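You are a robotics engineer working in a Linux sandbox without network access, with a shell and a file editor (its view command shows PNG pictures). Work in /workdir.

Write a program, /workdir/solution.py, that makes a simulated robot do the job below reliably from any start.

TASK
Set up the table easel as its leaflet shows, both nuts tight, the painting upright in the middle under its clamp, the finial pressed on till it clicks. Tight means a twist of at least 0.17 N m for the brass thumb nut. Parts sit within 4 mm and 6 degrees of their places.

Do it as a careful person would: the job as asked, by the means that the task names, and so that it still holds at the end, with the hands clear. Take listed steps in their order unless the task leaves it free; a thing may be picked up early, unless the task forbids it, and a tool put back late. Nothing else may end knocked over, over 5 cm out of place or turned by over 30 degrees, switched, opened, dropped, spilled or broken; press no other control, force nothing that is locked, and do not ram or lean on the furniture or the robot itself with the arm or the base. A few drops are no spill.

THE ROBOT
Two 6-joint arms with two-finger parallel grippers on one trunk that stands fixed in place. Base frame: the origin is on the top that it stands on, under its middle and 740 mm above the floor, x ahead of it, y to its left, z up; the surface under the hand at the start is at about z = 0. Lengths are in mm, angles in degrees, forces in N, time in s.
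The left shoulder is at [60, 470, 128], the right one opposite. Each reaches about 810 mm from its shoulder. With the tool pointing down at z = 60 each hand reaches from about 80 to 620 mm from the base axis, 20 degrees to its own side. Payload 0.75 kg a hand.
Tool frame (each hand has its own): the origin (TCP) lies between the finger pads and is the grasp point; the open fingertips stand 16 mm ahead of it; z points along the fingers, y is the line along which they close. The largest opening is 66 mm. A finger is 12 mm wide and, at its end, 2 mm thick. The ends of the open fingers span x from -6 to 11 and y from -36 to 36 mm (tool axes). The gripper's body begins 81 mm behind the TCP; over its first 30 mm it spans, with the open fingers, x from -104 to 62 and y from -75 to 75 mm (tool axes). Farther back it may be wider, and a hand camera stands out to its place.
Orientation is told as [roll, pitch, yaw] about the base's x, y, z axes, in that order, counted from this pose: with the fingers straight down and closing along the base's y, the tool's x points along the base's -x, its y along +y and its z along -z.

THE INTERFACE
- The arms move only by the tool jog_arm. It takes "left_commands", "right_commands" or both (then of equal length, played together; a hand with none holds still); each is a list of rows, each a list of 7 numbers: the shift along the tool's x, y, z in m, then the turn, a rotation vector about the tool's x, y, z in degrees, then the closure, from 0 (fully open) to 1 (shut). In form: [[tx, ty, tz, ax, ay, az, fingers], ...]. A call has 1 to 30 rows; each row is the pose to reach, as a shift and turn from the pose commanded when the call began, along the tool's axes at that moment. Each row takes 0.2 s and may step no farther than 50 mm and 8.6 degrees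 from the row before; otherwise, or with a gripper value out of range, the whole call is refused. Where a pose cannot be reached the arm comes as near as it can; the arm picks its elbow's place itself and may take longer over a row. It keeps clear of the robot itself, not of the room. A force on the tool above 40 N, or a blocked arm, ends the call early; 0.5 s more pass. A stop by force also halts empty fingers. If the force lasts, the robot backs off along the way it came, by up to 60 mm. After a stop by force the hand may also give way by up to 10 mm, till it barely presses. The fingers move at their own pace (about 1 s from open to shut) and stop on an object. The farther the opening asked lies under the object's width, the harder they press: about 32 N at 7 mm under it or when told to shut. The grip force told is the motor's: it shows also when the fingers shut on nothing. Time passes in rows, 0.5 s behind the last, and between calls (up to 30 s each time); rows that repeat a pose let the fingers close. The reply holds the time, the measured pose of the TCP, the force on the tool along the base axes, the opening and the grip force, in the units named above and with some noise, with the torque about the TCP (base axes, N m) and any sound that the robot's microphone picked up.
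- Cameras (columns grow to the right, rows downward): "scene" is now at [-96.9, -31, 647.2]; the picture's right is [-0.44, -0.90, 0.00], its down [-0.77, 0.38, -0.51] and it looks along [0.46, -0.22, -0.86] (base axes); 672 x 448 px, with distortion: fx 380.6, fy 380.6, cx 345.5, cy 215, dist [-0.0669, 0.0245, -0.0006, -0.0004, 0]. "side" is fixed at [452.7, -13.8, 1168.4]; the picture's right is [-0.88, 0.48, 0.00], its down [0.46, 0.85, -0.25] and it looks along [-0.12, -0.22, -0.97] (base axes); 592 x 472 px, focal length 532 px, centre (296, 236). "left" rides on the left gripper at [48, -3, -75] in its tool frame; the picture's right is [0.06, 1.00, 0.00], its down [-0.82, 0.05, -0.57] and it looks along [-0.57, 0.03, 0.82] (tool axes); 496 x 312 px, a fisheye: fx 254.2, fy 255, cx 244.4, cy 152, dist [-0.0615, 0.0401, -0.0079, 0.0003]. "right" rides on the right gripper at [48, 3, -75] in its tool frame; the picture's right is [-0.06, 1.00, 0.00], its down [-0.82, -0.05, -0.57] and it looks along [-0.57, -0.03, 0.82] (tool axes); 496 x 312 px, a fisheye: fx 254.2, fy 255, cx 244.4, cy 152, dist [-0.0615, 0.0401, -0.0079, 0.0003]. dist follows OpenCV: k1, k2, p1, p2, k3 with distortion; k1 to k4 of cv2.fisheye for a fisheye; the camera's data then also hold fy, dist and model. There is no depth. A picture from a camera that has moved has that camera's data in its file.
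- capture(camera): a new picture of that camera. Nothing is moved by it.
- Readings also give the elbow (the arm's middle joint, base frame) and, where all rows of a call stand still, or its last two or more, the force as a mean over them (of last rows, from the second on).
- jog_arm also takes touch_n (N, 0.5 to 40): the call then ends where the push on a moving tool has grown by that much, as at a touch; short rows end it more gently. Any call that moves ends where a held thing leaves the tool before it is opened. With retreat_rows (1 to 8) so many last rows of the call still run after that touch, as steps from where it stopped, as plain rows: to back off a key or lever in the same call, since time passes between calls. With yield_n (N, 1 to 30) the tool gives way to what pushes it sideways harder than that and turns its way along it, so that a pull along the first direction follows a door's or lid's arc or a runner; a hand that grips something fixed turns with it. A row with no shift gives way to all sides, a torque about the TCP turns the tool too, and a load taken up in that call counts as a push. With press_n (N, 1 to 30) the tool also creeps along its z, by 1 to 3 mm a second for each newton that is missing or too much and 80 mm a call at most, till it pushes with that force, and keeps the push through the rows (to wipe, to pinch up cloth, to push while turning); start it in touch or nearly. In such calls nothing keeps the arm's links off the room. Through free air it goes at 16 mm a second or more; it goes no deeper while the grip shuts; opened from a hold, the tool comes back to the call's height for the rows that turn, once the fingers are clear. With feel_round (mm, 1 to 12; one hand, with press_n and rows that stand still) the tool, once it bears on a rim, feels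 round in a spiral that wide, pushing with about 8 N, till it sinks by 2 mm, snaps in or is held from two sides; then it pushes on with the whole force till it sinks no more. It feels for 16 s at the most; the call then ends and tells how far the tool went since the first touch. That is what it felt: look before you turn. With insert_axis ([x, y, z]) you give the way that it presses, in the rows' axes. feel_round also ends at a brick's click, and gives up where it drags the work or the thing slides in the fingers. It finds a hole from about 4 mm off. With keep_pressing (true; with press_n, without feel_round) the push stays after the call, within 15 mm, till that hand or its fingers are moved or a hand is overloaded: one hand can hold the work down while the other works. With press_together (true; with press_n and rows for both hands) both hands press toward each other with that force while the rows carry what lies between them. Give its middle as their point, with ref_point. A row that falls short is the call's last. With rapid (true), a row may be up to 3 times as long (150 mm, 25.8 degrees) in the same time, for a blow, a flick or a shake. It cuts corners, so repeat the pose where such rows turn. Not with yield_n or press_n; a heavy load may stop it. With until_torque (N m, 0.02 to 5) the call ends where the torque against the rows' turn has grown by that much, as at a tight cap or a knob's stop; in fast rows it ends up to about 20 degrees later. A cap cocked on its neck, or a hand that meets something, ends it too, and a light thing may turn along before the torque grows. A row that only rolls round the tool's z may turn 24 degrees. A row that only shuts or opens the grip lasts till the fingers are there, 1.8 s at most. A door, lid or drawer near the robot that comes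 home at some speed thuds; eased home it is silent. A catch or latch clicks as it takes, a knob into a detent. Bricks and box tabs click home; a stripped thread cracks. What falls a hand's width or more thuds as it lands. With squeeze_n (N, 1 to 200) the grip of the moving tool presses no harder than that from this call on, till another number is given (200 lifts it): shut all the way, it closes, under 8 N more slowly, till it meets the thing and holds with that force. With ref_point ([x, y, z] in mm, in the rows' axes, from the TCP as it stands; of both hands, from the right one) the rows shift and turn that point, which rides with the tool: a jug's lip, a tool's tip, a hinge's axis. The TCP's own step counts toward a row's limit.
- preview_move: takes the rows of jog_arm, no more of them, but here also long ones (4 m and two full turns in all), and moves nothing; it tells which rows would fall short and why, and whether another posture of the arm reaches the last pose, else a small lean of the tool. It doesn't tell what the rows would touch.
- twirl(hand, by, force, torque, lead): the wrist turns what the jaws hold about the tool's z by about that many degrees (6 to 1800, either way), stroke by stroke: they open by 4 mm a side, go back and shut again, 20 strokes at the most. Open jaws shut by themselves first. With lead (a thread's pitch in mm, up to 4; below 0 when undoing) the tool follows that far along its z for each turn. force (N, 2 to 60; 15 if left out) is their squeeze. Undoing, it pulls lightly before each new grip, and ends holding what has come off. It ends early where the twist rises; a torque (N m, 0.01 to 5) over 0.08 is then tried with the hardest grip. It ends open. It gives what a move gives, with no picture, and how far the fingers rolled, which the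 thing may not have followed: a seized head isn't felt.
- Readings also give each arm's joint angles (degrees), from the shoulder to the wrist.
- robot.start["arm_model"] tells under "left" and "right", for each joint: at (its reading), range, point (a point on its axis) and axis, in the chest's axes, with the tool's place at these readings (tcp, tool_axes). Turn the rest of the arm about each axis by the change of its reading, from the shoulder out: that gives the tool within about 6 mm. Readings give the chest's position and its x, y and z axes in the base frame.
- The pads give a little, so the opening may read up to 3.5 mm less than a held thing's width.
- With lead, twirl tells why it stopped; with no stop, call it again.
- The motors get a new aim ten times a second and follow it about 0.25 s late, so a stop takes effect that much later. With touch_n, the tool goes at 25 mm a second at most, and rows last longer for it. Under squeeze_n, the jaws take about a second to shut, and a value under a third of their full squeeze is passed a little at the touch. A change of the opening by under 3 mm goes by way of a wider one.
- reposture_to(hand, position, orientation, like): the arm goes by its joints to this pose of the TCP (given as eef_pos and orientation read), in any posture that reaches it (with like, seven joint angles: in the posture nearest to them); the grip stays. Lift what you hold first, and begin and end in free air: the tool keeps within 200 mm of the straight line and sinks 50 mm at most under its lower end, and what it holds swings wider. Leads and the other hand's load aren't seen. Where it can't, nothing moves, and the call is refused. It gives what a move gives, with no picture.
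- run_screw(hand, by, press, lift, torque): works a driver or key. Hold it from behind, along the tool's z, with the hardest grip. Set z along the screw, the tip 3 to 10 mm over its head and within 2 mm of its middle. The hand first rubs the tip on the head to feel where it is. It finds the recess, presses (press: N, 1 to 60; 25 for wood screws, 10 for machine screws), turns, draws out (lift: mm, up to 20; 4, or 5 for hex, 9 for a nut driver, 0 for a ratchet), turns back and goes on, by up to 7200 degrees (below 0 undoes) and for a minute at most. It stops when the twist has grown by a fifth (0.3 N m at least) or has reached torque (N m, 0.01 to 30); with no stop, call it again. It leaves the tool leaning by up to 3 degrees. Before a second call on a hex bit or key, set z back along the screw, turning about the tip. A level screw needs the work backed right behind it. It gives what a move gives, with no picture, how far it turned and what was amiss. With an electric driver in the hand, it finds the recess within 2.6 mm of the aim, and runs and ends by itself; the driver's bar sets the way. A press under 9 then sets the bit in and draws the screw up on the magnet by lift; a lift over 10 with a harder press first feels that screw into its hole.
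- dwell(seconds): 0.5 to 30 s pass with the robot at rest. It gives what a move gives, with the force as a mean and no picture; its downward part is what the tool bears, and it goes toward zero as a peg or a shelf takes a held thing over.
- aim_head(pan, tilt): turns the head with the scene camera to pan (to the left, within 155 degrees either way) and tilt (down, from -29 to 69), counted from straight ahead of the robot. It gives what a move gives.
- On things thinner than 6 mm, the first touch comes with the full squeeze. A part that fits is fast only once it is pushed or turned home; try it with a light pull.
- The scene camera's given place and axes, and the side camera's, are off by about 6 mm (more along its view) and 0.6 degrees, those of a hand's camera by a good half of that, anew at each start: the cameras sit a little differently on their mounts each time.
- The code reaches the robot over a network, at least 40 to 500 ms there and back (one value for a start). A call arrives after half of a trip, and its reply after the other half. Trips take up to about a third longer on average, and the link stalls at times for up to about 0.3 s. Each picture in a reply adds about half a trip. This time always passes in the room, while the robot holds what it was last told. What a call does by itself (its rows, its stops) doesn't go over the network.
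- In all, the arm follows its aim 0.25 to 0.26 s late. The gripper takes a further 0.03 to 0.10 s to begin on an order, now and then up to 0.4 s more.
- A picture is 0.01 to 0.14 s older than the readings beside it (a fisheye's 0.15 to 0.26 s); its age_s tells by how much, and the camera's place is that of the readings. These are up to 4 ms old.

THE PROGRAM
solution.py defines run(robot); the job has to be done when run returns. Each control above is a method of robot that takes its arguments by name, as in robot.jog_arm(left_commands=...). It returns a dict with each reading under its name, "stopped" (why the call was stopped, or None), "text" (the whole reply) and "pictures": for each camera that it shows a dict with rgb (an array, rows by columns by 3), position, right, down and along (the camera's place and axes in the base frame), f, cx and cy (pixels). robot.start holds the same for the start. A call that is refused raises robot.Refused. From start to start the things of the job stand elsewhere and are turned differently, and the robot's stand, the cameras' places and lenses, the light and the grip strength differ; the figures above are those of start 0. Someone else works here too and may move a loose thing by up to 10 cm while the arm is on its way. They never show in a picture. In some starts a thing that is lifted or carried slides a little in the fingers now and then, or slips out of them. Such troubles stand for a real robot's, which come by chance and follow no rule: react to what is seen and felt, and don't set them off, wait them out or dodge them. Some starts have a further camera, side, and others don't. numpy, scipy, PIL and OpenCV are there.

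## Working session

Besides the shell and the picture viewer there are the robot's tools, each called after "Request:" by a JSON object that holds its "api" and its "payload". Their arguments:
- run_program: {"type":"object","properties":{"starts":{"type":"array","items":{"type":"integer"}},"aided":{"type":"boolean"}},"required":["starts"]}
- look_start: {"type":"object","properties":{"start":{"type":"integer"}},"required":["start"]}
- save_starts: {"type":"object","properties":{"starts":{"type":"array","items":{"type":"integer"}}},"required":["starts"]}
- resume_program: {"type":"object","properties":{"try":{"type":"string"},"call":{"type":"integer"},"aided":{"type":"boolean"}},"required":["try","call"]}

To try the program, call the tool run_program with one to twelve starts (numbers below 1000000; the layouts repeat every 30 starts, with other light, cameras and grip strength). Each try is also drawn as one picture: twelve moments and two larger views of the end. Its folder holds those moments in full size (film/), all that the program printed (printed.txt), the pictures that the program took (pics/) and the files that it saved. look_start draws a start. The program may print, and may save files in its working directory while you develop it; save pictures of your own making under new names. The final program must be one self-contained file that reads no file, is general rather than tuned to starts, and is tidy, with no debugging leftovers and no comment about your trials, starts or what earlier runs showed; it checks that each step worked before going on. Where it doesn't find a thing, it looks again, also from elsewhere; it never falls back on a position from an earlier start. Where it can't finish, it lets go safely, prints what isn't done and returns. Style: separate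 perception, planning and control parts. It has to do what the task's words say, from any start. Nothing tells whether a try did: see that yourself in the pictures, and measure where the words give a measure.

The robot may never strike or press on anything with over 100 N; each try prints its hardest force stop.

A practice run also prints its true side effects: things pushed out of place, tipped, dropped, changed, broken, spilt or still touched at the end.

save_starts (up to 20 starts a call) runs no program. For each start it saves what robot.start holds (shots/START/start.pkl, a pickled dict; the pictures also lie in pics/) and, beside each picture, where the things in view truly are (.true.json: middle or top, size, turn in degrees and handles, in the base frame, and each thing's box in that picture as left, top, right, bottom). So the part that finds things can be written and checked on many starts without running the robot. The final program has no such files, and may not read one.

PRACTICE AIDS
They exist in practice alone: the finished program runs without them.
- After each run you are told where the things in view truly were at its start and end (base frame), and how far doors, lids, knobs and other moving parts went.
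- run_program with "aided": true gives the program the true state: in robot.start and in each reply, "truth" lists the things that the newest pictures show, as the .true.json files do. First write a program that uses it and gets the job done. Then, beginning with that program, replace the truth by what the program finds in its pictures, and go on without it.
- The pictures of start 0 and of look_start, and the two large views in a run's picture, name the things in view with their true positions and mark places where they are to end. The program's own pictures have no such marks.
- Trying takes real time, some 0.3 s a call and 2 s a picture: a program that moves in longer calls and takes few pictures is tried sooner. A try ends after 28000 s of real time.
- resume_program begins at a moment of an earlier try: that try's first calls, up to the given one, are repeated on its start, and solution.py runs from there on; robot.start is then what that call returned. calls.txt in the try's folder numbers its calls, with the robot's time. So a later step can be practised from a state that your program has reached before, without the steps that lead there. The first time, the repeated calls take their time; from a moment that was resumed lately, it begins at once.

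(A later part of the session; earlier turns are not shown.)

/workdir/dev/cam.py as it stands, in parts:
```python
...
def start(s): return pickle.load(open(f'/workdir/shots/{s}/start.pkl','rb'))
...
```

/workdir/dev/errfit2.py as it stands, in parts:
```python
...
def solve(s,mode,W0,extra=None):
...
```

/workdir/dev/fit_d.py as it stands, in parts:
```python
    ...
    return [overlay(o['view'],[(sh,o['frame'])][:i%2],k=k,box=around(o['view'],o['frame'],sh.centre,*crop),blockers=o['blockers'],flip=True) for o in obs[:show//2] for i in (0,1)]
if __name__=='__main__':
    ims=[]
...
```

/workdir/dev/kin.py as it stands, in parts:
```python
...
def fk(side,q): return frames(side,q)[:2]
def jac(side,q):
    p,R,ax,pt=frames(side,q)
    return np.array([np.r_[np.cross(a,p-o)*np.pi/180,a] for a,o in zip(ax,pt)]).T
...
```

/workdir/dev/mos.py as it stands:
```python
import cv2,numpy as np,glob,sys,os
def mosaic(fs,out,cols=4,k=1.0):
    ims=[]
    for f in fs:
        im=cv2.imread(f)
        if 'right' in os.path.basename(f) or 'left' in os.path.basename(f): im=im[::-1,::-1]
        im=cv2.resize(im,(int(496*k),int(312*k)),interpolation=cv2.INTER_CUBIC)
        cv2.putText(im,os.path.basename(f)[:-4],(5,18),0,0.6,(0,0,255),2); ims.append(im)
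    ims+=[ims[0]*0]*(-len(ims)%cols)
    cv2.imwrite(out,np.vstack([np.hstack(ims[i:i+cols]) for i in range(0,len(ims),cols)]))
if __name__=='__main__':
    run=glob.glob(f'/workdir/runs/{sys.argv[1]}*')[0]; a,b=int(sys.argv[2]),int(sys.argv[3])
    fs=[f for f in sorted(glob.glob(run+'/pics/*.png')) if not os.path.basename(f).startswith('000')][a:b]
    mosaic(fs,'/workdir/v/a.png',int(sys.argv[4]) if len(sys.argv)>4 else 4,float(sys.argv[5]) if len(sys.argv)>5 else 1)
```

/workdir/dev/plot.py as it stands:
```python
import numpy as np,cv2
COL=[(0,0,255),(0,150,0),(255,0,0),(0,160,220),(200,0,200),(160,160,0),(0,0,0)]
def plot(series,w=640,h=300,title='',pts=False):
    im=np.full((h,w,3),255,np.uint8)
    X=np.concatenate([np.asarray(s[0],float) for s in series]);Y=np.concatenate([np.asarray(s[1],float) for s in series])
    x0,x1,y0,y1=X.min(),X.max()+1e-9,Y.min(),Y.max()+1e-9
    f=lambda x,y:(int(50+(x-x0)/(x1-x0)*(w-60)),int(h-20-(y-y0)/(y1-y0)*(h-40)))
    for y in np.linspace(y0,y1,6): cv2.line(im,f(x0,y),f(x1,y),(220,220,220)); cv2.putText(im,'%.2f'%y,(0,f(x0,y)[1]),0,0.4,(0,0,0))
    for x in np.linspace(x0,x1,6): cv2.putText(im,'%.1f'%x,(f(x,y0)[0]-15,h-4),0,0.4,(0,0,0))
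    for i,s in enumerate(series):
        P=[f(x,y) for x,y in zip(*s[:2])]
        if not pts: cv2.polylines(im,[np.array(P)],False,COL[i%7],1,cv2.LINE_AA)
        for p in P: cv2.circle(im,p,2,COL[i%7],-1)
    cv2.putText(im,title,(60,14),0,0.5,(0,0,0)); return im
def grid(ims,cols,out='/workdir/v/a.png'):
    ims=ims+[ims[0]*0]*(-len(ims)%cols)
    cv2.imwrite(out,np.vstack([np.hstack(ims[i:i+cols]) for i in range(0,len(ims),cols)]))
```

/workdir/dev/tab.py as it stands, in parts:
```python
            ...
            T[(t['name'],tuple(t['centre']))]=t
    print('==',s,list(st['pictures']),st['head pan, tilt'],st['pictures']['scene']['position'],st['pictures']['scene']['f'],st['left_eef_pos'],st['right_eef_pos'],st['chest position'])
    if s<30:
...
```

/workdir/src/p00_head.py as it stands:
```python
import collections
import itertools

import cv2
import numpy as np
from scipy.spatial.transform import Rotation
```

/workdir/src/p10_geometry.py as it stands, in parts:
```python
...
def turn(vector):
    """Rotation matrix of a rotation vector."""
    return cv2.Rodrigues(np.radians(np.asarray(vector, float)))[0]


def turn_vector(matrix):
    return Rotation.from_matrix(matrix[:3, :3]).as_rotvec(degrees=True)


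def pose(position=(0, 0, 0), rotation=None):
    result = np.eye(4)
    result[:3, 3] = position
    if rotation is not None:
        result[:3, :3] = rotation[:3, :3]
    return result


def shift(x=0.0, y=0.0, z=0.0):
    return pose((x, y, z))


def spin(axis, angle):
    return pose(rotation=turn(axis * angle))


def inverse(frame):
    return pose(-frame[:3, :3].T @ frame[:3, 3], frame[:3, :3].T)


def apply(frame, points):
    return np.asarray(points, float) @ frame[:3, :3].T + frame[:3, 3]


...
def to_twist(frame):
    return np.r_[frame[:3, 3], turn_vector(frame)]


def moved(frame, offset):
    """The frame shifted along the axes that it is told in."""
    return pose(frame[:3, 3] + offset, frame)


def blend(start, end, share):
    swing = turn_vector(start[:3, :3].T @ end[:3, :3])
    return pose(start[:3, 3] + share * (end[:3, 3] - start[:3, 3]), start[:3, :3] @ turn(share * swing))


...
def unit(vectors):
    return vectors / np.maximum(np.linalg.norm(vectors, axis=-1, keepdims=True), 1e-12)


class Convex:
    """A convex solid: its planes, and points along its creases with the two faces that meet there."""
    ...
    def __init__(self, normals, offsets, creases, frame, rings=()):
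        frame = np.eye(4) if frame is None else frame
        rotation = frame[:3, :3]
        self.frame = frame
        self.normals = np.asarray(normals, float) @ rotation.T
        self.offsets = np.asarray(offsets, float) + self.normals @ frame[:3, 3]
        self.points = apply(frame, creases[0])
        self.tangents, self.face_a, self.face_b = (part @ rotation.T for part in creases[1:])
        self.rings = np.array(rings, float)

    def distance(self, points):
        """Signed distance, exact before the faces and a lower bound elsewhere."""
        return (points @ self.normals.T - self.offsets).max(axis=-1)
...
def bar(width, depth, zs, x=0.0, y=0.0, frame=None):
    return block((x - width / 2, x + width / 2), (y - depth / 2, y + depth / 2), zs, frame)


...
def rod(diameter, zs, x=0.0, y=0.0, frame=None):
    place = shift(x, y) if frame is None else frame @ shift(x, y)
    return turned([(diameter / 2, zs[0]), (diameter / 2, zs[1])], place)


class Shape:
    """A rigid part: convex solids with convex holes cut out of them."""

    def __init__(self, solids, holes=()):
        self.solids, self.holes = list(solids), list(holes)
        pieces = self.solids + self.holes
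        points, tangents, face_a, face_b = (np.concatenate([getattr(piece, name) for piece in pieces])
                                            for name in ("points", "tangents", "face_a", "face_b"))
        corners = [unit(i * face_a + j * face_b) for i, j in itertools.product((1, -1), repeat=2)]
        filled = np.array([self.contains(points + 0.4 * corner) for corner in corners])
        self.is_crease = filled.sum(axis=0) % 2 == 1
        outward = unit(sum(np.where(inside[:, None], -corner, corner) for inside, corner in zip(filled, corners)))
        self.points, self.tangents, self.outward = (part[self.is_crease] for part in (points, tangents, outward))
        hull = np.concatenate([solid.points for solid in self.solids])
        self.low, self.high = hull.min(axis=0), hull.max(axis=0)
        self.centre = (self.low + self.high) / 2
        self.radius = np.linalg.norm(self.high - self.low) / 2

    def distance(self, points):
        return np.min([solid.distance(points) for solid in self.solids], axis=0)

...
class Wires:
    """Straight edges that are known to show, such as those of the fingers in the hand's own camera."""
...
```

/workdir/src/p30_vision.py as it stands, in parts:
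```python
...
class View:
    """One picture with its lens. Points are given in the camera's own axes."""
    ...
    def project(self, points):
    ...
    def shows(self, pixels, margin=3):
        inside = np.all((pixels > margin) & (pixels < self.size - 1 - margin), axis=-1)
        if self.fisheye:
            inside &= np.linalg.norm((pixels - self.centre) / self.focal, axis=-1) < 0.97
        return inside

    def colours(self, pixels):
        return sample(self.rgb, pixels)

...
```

```bash
cd /workdir && python3 - <<'E'
s=open('src/p10_geometry.py').read()
s=s.replace('''        self.rings = np.array(rings, float)

''','''        self.rings = np.array(rings, float)
        self.bounds = np.array([creases[0].min(axis=0), creases[0].max(axis=0)])

''')
s=s.replace('''        self.radius = np.linalg.norm(self.high - self.low) / 2
''','''        self.radius = np.linalg.norm(self.high - self.low) / 2
        self.bulk = Bulk(np.array([solid.frame @ pose(solid.bounds.mean(axis=0)) for solid in self.solids]),
                         np.array([np.ptp(solid.bounds, axis=0) / 2 for solid in self.solids]))
''')
s=s.replace('''class Shape:
''','''class Bulk:
    """The room that something takes up, as boxes: their frames and half sizes."""

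    FAR = 60.0

    def __init__(self, frames=np.zeros((0, 4, 4)), halves=np.zeros((0, 3))):
        self.frames, self.halves = frames, halves

    @classmethod
    def of(cls, *limits):
        """Boxes from their (low, high) limits along x, y and z."""
        limits = np.array(limits, float)
        return cls(np.array([pose(middle) for middle in limits.mean(axis=2)]), np.ptp(limits, axis=2) / 2)

    @classmethod
    def joined(cls, bulks):
        bulks = [cls(), *bulks]
        return cls(np.concatenate([bulk.frames for bulk in bulks]), np.concatenate([bulk.halves for bulk in bulks]))

    def at(self, frame):
        return Bulk(frame @ self.frames, self.halves)

    def grown(self, margin):
        return Bulk(self.frames, self.halves + margin)

    def lowest(self):
        return (self.frames[:, 2, 3] - (np.abs(self.frames[:, 2, :3]) * self.halves).sum(axis=1)).min(initial=np.inf)

    def gap(self, other):
        """A lower bound of the distance to the other boxes, from their separating axes; FAR at the most."""
        between = other.frames[None, :, :3, 3] - self.frames[:, None, :3, 3]
        radii = np.linalg.norm(self.halves, axis=1)[:, None] + np.linalg.norm(other.halves, axis=1)
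        mine, theirs = np.nonzero(np.linalg.norm(between, axis=2) < radii + self.FAR)
        a, b = self.frames[mine, :3, :3], other.frames[theirs, :3, :3]
        rows_a, rows_b = np.swapaxes(a, 1, 2), np.swapaxes(b, 1, 2)
        crossed = unit(np.cross(rows_a[:, :, None], rows_b[:, None]).reshape(-1, 9, 3))
        axes = np.concatenate([rows_a, rows_b, crossed], axis=1)
        gaps = (np.abs(axes @ between[mine, theirs, :, None]) - np.abs(axes @ a) @ self.halves[mine, :, None]
                - np.abs(axes @ b) @ other.halves[theirs, :, None])
        gaps[np.linalg.norm(axes, axis=2) < 0.5] = -np.inf
        return gaps.max(axis=(1, 2), initial=-np.inf).min(initial=self.FAR)


class Shape:
''')
s=s.replace('''def turn_vector(matrix):
    return Rotation.from_matrix(matrix[:3, :3]).as_rotvec(degrees=True)
''','''def turn_vector(matrix):
    sine = np.array([matrix[2, 1] - matrix[1, 2], matrix[0, 2] - matrix[2, 0], matrix[1, 0] - matrix[0, 1]]) / 2
    cosine = (matrix[0, 0] + matrix[1, 1] + matrix[2, 2] - 1) / 2
    if cosine < -0.99:
        return Rotation.from_matrix(matrix[:3, :3]).as_rotvec(degrees=True)
    return np.degrees(np.arctan2(np.linalg.norm(sine), cosine)) * unit(sine)
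''')
open('src/p10_geometry.py','w').write(s)
E
cat > src/p15_robot.py <<'E'
# ----------------------------------------------------------------------------
# The robot's build: kinematics, bulk and hand cameras
# ----------------------------------------------------------------------------
SIDES = ("right", "left")
SHOULDER = {"right": np.array([60.0, -470.0, 128.0]), "left": np.array([60.0, 470.0, 128.0])}
JOINT_SIGNS = {"right": np.ones(6), "left": np.array([-1.0, 1, 1, -1, 1, -1])}
ELBOW_BEND, UPPER_ARM, FOREARM, HAND = 59.55, 300.0, 300.0, 199.7
JOINT_RANGES = np.array([[-120, 120], [-45, 67], [20, 165], [-140, 140], [12, 123], [-171, 171]], float)
POINTING_DOWN = spin(Y, 180)
FULL_OPENING = 66.0
PINCH = np.array([3.5, 0.0, 10.0])
"""The point between the fingers, a little behind their tips, that is put on a part's grasp point."""


def link_frames(side, joints):
    """Frames of the waist, upper arm, elbow, forearm, wrist and tool."""
    waist = pose(SHOULDER[side]) @ spin(Z, joints[0])
    upper = waist @ spin(Y, joints[1])
    elbow = upper @ shift(ELBOW_BEND, 0, UPPER_ARM) @ spin(Y, joints[2] - 90)
    fore = elbow @ spin(X, joints[3])
    wrist = fore @ shift(FOREARM) @ spin(Y, joints[4])
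    return waist, upper, elbow, fore, wrist, wrist @ spin(X, joints[5]) @ shift(HAND) @ spin(Y, 90)


def tool_at(side, joints):
    return link_frames(side, joints)[-1]


def joint_rates(side, joints):
    """How the tool shifts and turns (base axes) for a degree of each joint."""
    frames = link_frames(side, joints)
    axes = np.array([frame[:3, column] for frame, column in zip(frames, (2, 1, 1, 0, 1, 2))])
    levers = np.array([frames[-1][:3, 3] - frame[:3, 3] for frame in frames])
    return np.r_[np.radians(np.cross(axes, levers)).T, axes.T]


def joints_for(side, tool):
    """The elbow-up joint angles that put the tool there, or None beyond the arm's length."""
    wrist = tool[:3, 3] - HAND * tool[:3, 2] - SHOULDER[side]
    reach, upper = np.linalg.norm(wrist), np.hypot(ELBOW_BEND, UPPER_ARM)
    if not 60 < reach < upper + FOREARM - 0.1:
        return None
    bend = np.arctan2(ELBOW_BEND, UPPER_ARM)
    at_shoulder = np.arccos((upper ** 2 + reach ** 2 - FOREARM ** 2) / (2 * upper * reach))
    at_elbow = np.arccos((upper ** 2 + FOREARM ** 2 - reach ** 2) / (2 * upper * FOREARM))
    arm = np.degrees([np.arctan2(wrist[1], wrist[0]), np.arccos(wrist[2] / reach) - at_shoulder - bend,
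                      np.pi - at_elbow + bend])
    rest = (turn(Z * arm[0]) @ turn(Y * (arm[1] + arm[2] - 90))).T @ tool[:3, :3] @ turn(Y * -90)
    hand = [np.arctan2(rest[1, 0], -rest[2, 0]), np.arccos(np.clip(rest[0, 0], -1, 1)),
            np.arctan2(rest[0, 1], rest[0, 2])]
    return np.r_[arm, np.degrees(hand)]


def sag_and_friction(side, joints):
    """By how much each joint hangs off its aim, and how far it trails a moving aim."""
    waist, _, elbow, _, wrist, tool = link_frames(side, joints)
    levers = apply(inverse(waist), [elbow[:3, 3], wrist[:3, 3], apply(tool, -110 * Z)])[:, 0]
    load = levers @ (0.75, 0.35, 1.0) / 580
    return np.array([0, 1.15 * load, 0.35, 0, 0, 0]), np.array([0.15, 0.95 * abs(load), 0.4, 0.16, 0.22, 0.2])


UPPER_ARM_BULK = Bulk.of([(-35, 35), (-45, 45), (-30, 335)], [(0, 95), (-50, 50), (265, 335)])
FOREARM_BULK = Bulk.of([(0, 200), (-45, 45), (-32, 32)], [(200, 325), (-48, 48), (-35, 35)])
WRIST_BULK = Bulk.of([(-25, 75), (-42, 42), (-45, 45)])
PEDESTAL_BULK = Bulk.of([(-85, 85), (-85, 85), (-128, 30)])
HAND_BULK = Bulk.of([(-32, 32), (-75, 75), (-111, -69)], [(-40, 30), (-32, 32), (-170, -111)],
                    [(-106, -32), (-25, 25), (-142, -88)], [(20, 64), (-13, 13), (-96, -67)])
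FINGER_SLICES = np.array([[(-4, 10), (0, 5), (8, 17)], [(-8, 13), (0.5, 10), (-3, 8)], [(-13, 16), (1.5, 16), (-16, -3)],
                          [(-19, 20), (3, 24), (-32, -16)], [(-26, 27), (4, 42), (-69, -32)]], float)
FINGER_BULKS = [Bulk.of(*(FINGER_SLICES * np.array([1, sign, 1])[:, None])) for sign in (1, -1)]


def fingers_bulk(opening):
    return Bulk.joined(bulk.at(shift(y=sign * opening / 2)) for bulk, sign in zip(FINGER_BULKS, (1, -1)))


def arm_bulk(side, joints, hand):
    """The bulk of an arm's links, with that of the hand as given in the tool's axes."""
    _, upper, _, fore, wrist, tool = link_frames(side, joints)
    return Bulk.joined([UPPER_ARM_BULK.at(upper), FOREARM_BULK.at(fore), WRIST_BULK.at(wrist), hand.at(tool)])


def camera_mount(sign):
    axes = np.array([[0.06 * sign, 0.998, 0], [-0.817, 0.049 * sign, -0.575], [-0.574, 0.034 * sign, 0.818]])
    return pose((48, -3 * sign, -75), Rotation.from_matrix(axes.T).as_matrix())


NOMINAL_MOUNT = {"right": camera_mount(-1), "left": camera_mount(1)}
FINGER_LINES = np.array([[[8.52, 33.35, 17.51], [-1.18, 32.96, 16.44]], [[-3.0, 33.53, 16.44], [-24.69, 39.27, -47.38]],
                         [[6.24, 39.42, 18.35], [16.06, 58.2, -28.59]], [[4.78, 40.09, -26.55], [8.69, 40.96, -43.65]],
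                         [[10.22, 40.52, -43.8], [18.56, 42.23, -52.8]], [[17.83, 41.6, -55.02], [6.51, 41.44, -55.13]]])
OPEN_FINGERS = Wires(np.r_[FINGER_LINES, FINGER_LINES * (1, -1, 1)])
FINGER_HULLS = ([(9.5, -0.5, 18.5), (-2, -0.5, 18), (9.5, 2, 18.5), (-2, 2, 18), (22, 4, -38), (22, 17, -25),
                 (22, 24, -38), (-25, 5.5, -52), (-25, 24, -52)],
                [(21, 3.5, -37), (27, 4.5, -45), (27, 5, -56), (21, 25, -37), (27, 25, -45), (27, 25, -56), (-25, 5.5, -52),
                 (-25, 25, -52), (22, 6, -82), (-22, 6, -82), (22, 40, -82), (-22, 40, -82)])
FINGERS = [Shape([hull(np.multiply(points, (1, sign, 1))) for points in FINGER_HULLS]) for sign in (1, -1)]


def finger_blockers(mount, opening):
    """The fingers as things that hide others, in the hand camera's axes."""
    return [(finger, inverse(mount) @ shift(y=sign * opening / 2)) for finger, sign in zip(FINGERS, (1, -1))]
E
python3 - <<'E'
s=open('/workdir/src/p10_geometry.py').read()
s=s.replace('''class Bulk:
''','''def hull(points):
    """The convex solid round some points; it has no edges to show."""
    planes = ConvexHull(points).equations
    return Convex(planes[:, :3], -planes[:, 3], [points, 0 * points, 0 * points, 0 * points], None)


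class Bulk:
''',1)
open('/workdir/src/p10_geometry.py','w').write(s)
s=open('/workdir/src/p00_head.py').read()
s=s.replace("from scipy.spatial.transform","from scipy.spatial import ConvexHull\nfrom scipy.spatial.transform")
open('/workdir/src/p00_head.py','w').write(s)
E
cat > src/p20_parts.py <<'E'
BEAM = shift(0, 22.5, 50) @ spin(X, -10)
BASE = Shape([bar(224, 165, (0, 20)), bar(150, 34, (-38, 0), frame=BEAM)],
             [bar(17, 17, (-25, 0), x, 0, BEAM) for x in (-50, 50)]
             + [rod(9, (4, 20), 68, -60.5), rod(9, (4, 20), 96, -36.5), rod(42, (8.5, 20), -75, -52.5)])
E
python3 - <<'E'
import sys; sys.path.insert(0,'/workdir/dev')
from lib import *
import kin as K,time
for side in SIDES:
    q=np.array([30,10,80,20,70,40.]); T=tool_at(side,q*JOINT_SIGNS[side]); print(abs(T-pose(*K.fk(side,q))).max(),joints_for(side,T), abs(joint_rates(side,q*JOINT_SIGNS[side])*JOINT_SIGNS[side]-K.jac(side,q)).max())
h=Bulk.joined([HAND_BULK,fingers_bulk(40)]); t=time.time()
for i in range(100): b=arm_bulk('right',q,h); g=b.gap(Bulk.joined([BASE.bulk.at(shift(300,-200,100))]*10))
print(g,(time.time()-t)/100, b.lowest())
E
ls runs/005_start2/pics/*.png | wc -l; python3 dev/mos.py 005 25 28 3 0.95
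```

```text
5.684341886080802e-14 [30. 10. 80. 20. 70. 40.] 1.3322676295501878e-15
5.684341886080802e-14 [-30.  10.  80. -20.  70. -40.] 1.3322676295501878e-15
60.0 0.0006992149353027343 92.37808119129122
32
```

View /workdir/v/a.png

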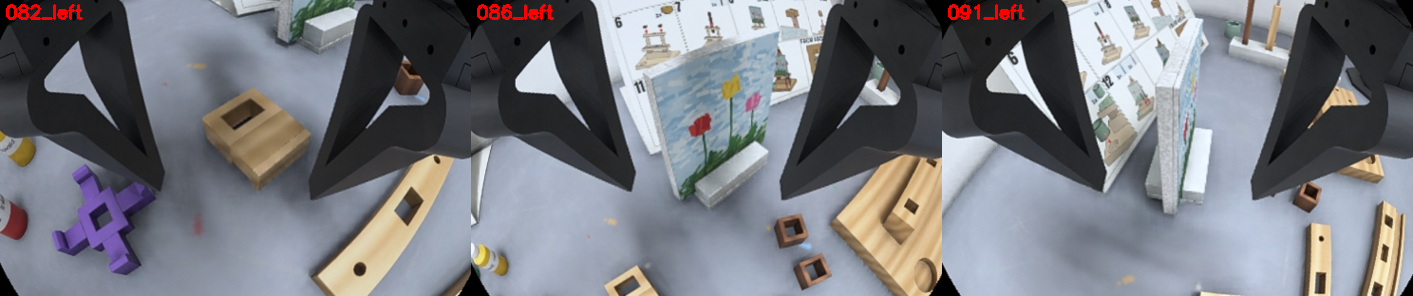

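```bash
cd /workdir && cat > dev/top.py <<'E'
import sys; sys.path.insert(0,'/workdir/dev')
from lib import *
def topview(v,k=0.42,z=0):
    xs=np.arange(780,-20,-1/k); ys=np.arange(420,-680,-1/k); P=np.stack(np.broadcast_arrays(xs[:,None],ys[None],z),-1)
    px=v.project(apply(inverse(v.pose),P)); im=v.colours(px)*v.shows(px,0)[...,None]
    im=np.ascontiguousarray(im[:,:,::-1].astype(np.uint8))
    for x in range(0,800,100): cv2.putText(im,str(x),(0,int((780-x)*k)),0,.35,(0,0,255)); cv2.line(im,(22,int((780-x)*k)),(30,int((780-x)*k)),(0,0,255))
    return im
if __name__=='__main__':
    ims=[]
    for s in range(int(sys.argv[1]),int(sys.argv[2])):
        im=topview(View(C.start(s)['pictures']['side'])); cv2.putText(im,str(s),(40,20),0,.7,(0,0,255),2); ims.append(im)
    grid(ims,3)
E
python3 dev/top.py 0 12
```

```text
(no output)
```

View /workdir/v/a.png

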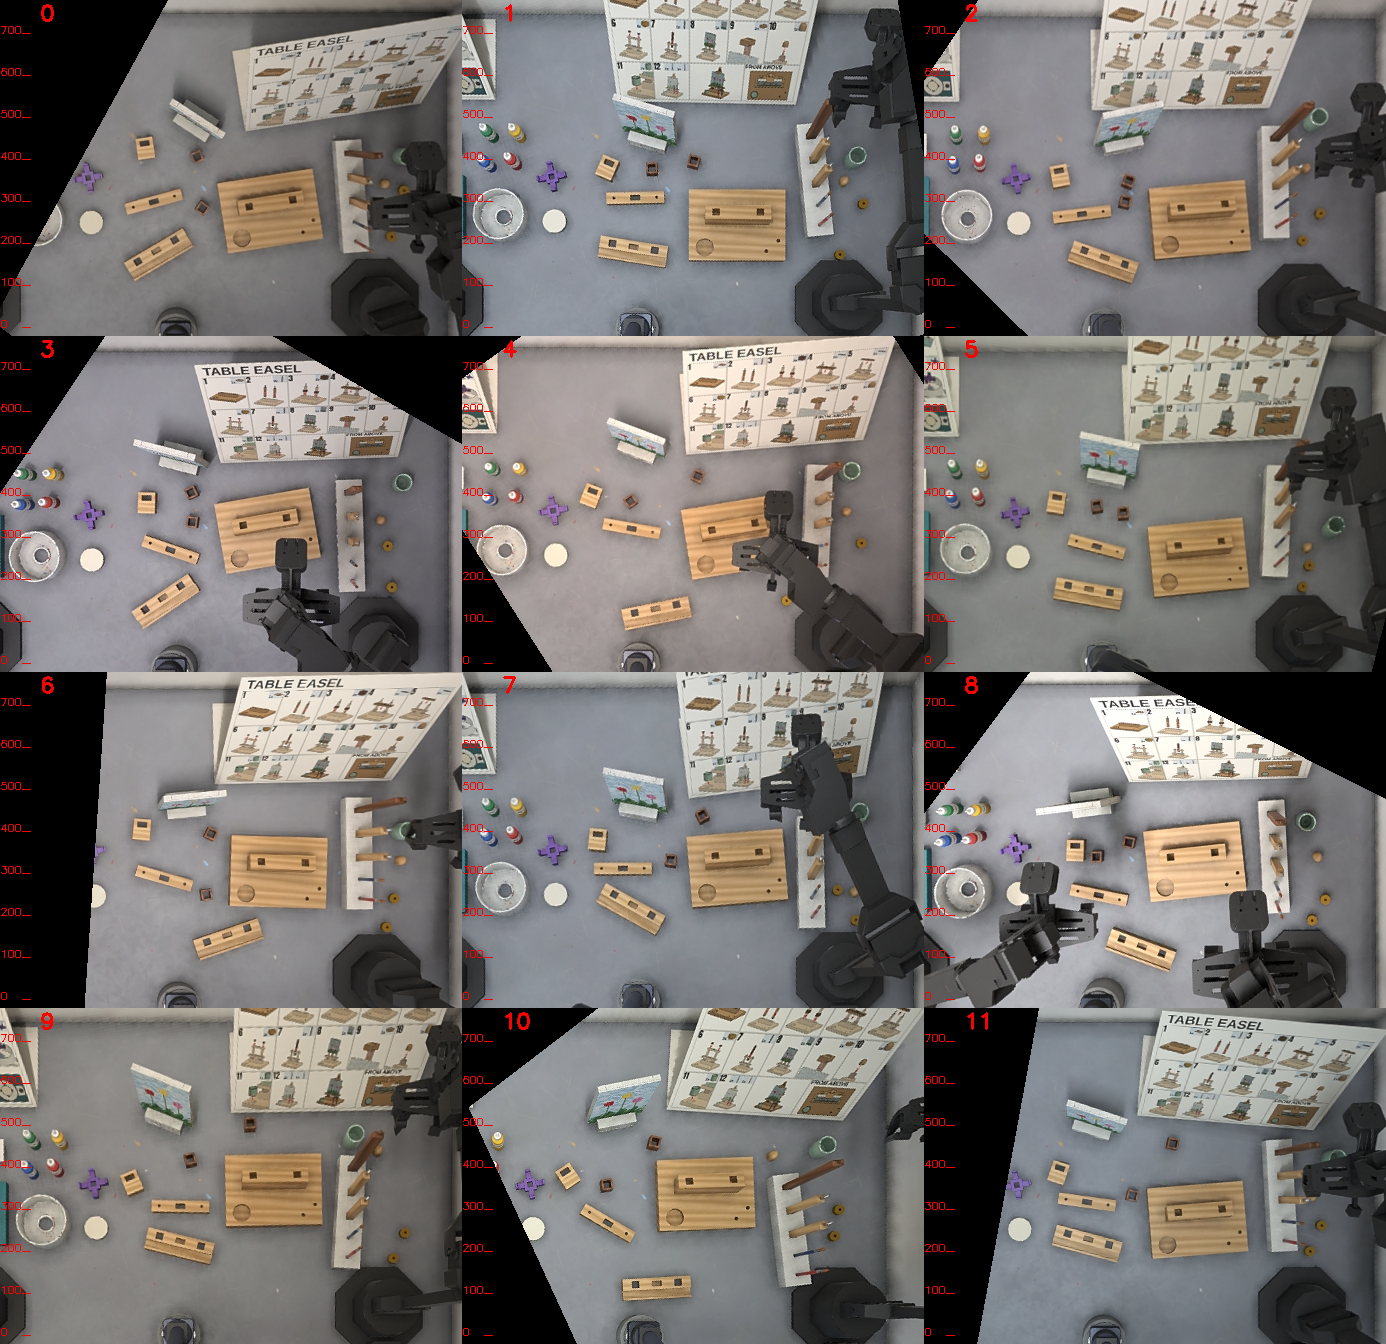

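```bash
cd /workdir && cat > src/p50_arm.py <<'E'
# ----------------------------------------------------------------------------
# Control: one arm, led in joint space against its sag and friction
# ----------------------------------------------------------------------------
class Interrupted(Exception):
    """A move was ended by the robot itself: a force, a block, or a held thing that left the fingers."""


class Arm:
    """Joint angles and poses are the true ones here: the readings with the calibrated offsets added."""

    ROWS_PER_CALL = 30
    RELAX = 1.0
    HOLD = 1

    def __init__(self, robot, side):
        self.robot, self.side = robot, side
        self.offsets, self.mount = np.zeros(6), NOMINAL_MOUNT[side]
        self.trim = np.zeros((2, 6))
        self.closure, self.sounds = 0.0, []
        self.read(robot.start)
        self.aim = tool_at(side, self.reading)

    @property
    def joints(self):
        return self.reading + self.offsets

    @property
    def tool(self):
        return tool_at(self.side, self.joints)

    def read(self, reply):
        """Takes up a reply; the joint angles are sharpened with the finer readings of the tool's pose."""
        self.reply = reply
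        angles = np.delete(reply[self.side + "_joint angles"], 2) * JOINT_SIGNS[self.side]
        rotation = Rotation.from_euler("xyz", reply[self.side + "_orientation"], degrees=True).as_matrix()
        told = pose(reply[self.side + "_eef_pos"], rotation @ POINTING_DOWN[:3, :3])
        rates = joint_rates(self.side, angles)
        miss = difference(told, tool_at(self.side, angles))
        self.reading = angles + np.linalg.solve(rates.T @ rates + 1.5 * np.eye(6), rates.T @ miss)
        self.opening = float(reply[self.side + "_opening"])
        self.force = np.array(reply[self.side + "_force"], float)

    def jog(self, aims, closure=None, **options):
        """Plays poses as the robot reckons them."""
        self.closure = self.closure if closure is None else closure
        for first in range(0, len(aims), self.ROWS_PER_CALL):
            part = aims[first:first + self.ROWS_PER_CALL]
            twists = [to_twist(inverse(self.aim) @ aim) for aim in part]
            rows = [[*map(float, twist[:3] / 1000), *map(float, twist[3:]), self.closure] for twist in twists]
            self.read(self.robot.jog_arm(**{self.side + "_commands": rows}, **options))
            self.aim = part[-1]
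            if self.reply["stopped"]:
                self.aim = tool_at(self.side, self.reading)
                raise Interrupted(self.reply["stopped"])

    def aim_for(self, joints, heading):
        sag, friction = sag_and_friction(self.side, joints)
        trim = self.trim[0] * (1 - heading) / 2 + self.trim[1] * (1 + heading) / 2
        return tool_at(self.side, joints - self.offsets - sag + friction * heading + trim)

    def follow(self, path, learn=True, **options):
        """Leads the joints through the path, a row for each, and learns from where they end."""
        heading, aims, start = np.zeros(6), [], self.joints
        for before, joints in zip([start, *path], path):
            heading = np.clip(heading + (joints - before) / 0.12, -1, 1)
            aims.append(self.aim_for(joints, heading))
        aims += [aims[-1]] * self.HOLD
        if self.RELAX:
            aims.append(self.aim_for(path[-1], heading * (1 - self.RELAX)))
        self.jog(within_row_limits(self.aim, aims), **options)
        if learn:
            miss = np.clip(path[-1] - self.joints, -0.5, 0.5)
            self.trim += 0.5 * miss * np.array([np.maximum(-heading, 0.3), np.maximum(heading, 0.3)])

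    def reposture(self, joints):
        """Goes by the joints and so fixes the robot's commanded pose anew."""
        self.aim = self.aim_for(joints, np.zeros(6))
        angles = Rotation.from_matrix(self.aim[:3, :3] @ POINTING_DOWN[:3, :3].T).as_euler("xyz", degrees=True)
        like = np.insert(joints * JOINT_SIGNS[self.side], 2, 0)
        self.read(self.robot.reposture_to(hand=self.side, position=self.aim[:3, 3].tolist(),
                                          orientation=angles.tolist(), like=like.tolist()))


def within_row_limits(start, aims):
    """The poses, with others put between where a step is more than a row may take."""
    result = []
    for before, aim in zip([start, *aims], aims):
        step = difference(aim, before)
        count = int(max(np.linalg.norm(step[:3]) / 46, np.linalg.norm(step[3:]) / 8)) + 1
        result += [blend(before, aim, (i + 1) / count) for i in range(count)]
    return result
E
python3 - <<'E'
s=open('/workdir/src/p10_geometry.py').read()
s=s.replace('''def moved(frame, offset):''','''def difference(frame, other):
    """The shift and turn that take other to frame, along the axes that both are told in."""
    return np.r_[frame[:3, 3] - other[:3, 3], turn_vector(frame[:3, :3] @ other[:3, :3].T)]


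def moved(frame, offset):''')
open('/workdir/src/p10_geometry.py','w').write(s)
E
cat > solution.py <<'E'
import sys; sys.path.insert(0,'/workdir/dev')
from lib import *
def run(robot):
    a=Arm(robot,'right'); rng=np.random.default_rng(0); log=[]
    def J(T): return joints_for('right',T)
    a.reposture(J(pose([*a.tool[:2,3],330],POINTING_DOWN)))
    def line(T,step):
        T0=a.tool; d=difference(T,T0); n=int(max(np.linalg.norm(d[:3])/step,np.linalg.norm(d[3:])/6))+1
        return [J(blend(T0,T,(i+1)/n)) for i in range(n)]
    a.follow(line(pose([330,-180,300],POINTING_DOWN),30))
    for k in range(32):
        mode=k%4; Arm.RELAX=(0,1,0,.6)[mode]; Arm.HOLD=(0,1,1,0)[mode]
        T=pose([rng.uniform(280,380),rng.uniform(-250,-130),rng.uniform(130,190)],spin(Z,rng.uniform(-20,60))@spin(Y,10)@POINTING_DOWN)
        def rec(tag,G): log.append(dict(k=k,mode=mode,tag=tag,t=a.reply['t'],e=(inverse(G)@a.tool@[0,0,60,1])[:3]-[0,0,60],dq=a.joints-J(G),trim=a.trim.copy()))
        G=T@shift(z=-50); a.follow(line(G,30)); rec('far',G)
        G=T@shift(z=-12); a.follow(line(G,15)); rec('hover',G)
        G=T; a.follow(line(G,6)); rec('down',G)
        for i in range(3): a.follow([J(G)]); rec('s%d'%i,G)
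        a.read(robot.dwell(seconds=1.5)); rec('wait',G)
        G=T@shift(z=5); a.follow(line(G,3)); rec('in',G)
        G=T@shift(z=-40); a.follow(line(G,8)); rec('up',G)
    pickle.dump(log,open('log.pkl','wb'))
E
```

```text
(no output)
```

Request:
{"api": "run_program", "payload": {"starts": [13,5]}}

```text
start 13: the program ran to its end; ended at 410 s after 290 calls; force stops 0; side effects: none; picture: runs/012_start13/film.png
truly, at the start (base frame, mm): easel base middle [260.0, -155.0, 28.0], turned -88.0 degrees; easel post middle [256.0, -345.0, 84.0], turned -96.0 degrees; square collar middle [378.0, -108.0, 11.0], turned -88.0 degrees; easel post middle [311.0, -350.0, 84.0], turned -96.0 degrees; square collar middle [380.0, -16.0, 11.0], turned -81.0 degrees; canvas ledge middle [200.0, 92.0, 8.0], turned -59.0 degrees; head rail middle [301.0, 78.0, 7.0], turned -96.0 degrees; easel mast middle [366.0, -355.0, 106.0], turned -96.0 degrees; tulip painting middle [456.0, -42.0, 83.0], turned -109.0 degrees; canvas clamp middle [434.0, 115.0, 10.0], turned -122.0 degrees; water dipper middle [399.0, -453.0, 19.0], turned -105.0 degrees; short round brush middle [162.0, -335.0, 70.0], turned -96.0 degrees; short round brush middle [207.0, -340.0, 70.0], turned -96.0 degrees; brass thumb nut middle [176.0, -465.0, 7.0], turned -30.0 degrees; brass thumb nut middle [248.0, -461.0, 7.0], turned -17.0 degrees; wooden finial middle [440.0, -319.0, 11.0], turned -16.0 degrees
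truly, at the end (base frame, mm): easel base middle [260.0, -155.0, 28.0], turned -88.0 degrees; easel post middle [256.0, -345.0, 84.0], turned -96.0 degrees; square collar middle [378.0, -108.0, 11.0], turned -88.0 degrees; easel post middle [311.0, -350.0, 84.0], turned -96.0 degrees; square collar middle [380.0, -16.0, 11.0], turned -81.0 degrees; canvas ledge middle [200.0, 92.0, 8.0], turned -59.0 degrees; head rail middle [301.0, 78.0, 7.0], turned -96.0 degrees; easel mast middle [366.0, -355.0, 106.0], turned -96.0 degrees; tulip painting middle [456.0, -42.0, 83.0], turned -109.0 degrees; canvas clamp middle [434.0, 115.0, 10.0], turned -122.0 degrees; water dipper middle [399.0, -453.0, 19.0], turned -105.0 degrees; short round brush middle [162.0, -335.0, 70.0], turned -96.0 degrees; short round brush middle [207.0, -340.0, 70.0], turned -96.0 degrees; brass thumb nut middle [176.0, -465.0, 7.0], turned -30.0 degrees; brass thumb nut middle [248.0, -461.0, 7.0], turned -17.0 degrees; wooden finial middle [440.0, -319.0, 11.0], turned -16.0 degrees

start 5: the program ran to its end; ended at 475 s after 290 calls; force stops 0; side effects: none; picture: runs/012_start5/film.png
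truly, at the start (base frame, mm): easel base middle [249.0, -228.0, 28.0], turned -84.0 degrees; easel post middle [321.0, -411.0, 84.0], turned -93.0 degrees; square collar middle [355.0, -51.0, 11.0], turned -87.0 degrees; easel post middle [376.0, -414.0, 84.0], turned -93.0 degrees; square collar middle [371.0, 11.0, 11.0], turned -80.0 degrees; canvas ledge middle [164.0, 32.0, 8.0], turned -100.0 degrees; head rail middle [277.0, 11.0, 7.0], turned -105.0 degrees; easel mast middle [431.0, -416.0, 106.0], turned -93.0 degrees; tulip painting middle [455.0, -15.0, 83.0], turned -102.0 degrees; canvas clamp middle [379.0, 107.0, 10.0], turned -99.0 degrees; water dipper middle [319.0, -545.0, 19.0], turned -116.0 degrees; short round brush middle [227.0, -407.0, 70.0], turned -93.0 degrees; short round brush middle [272.0, -409.0, 70.0], turned -93.0 degrees; brass thumb nut middle [181.0, -477.0, 7.0], turned 7.0 degrees; brass thumb nut middle [232.0, -492.0, 7.0], turned -14.0 degrees; wooden finial middle [275.0, -489.0, 11.0], turned -3.0 degrees
truly, at the end (base frame, mm): easel base middle [249.0, -228.0, 28.0], turned -84.0 degrees; easel post middle [321.0, -411.0, 84.0], turned -93.0 degrees; square collar middle [355.0, -51.0, 11.0], turned -87.0 degrees; easel post middle [376.0, -414.0, 84.0], turned -93.0 degrees; square collar middle [371.0, 11.0, 11.0], turned -80.0 degrees; canvas ledge middle [164.0, 32.0, 8.0], turned -100.0 degrees; head rail middle [277.0, 11.0, 7.0], turned -105.0 degrees; easel mast middle [431.0, -416.0, 106.0], turned -93.0 degrees; tulip painting middle [455.0, -15.0, 83.0], turned -102.0 degrees; canvas clamp middle [379.0, 107.0, 10.0], turned -99.0 degrees; water dipper middle [319.0, -545.0, 19.0], turned -116.0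 degrees; short round brush middle [227.0, -407.0, 70.0], turned -93.0 degrees; short round brush middle [272.0, -409.0, 70.0], turned -93.0 degrees; brass thumb nut middle [181.0, -477.0, 7.0], turned 7.0 degrees; brass thumb nut middle [232.0, -492.0, 7.0], turned -14.0 degrees; wooden finial middle [275.0, -489.0, 11.0], turned -3.0 degrees
```

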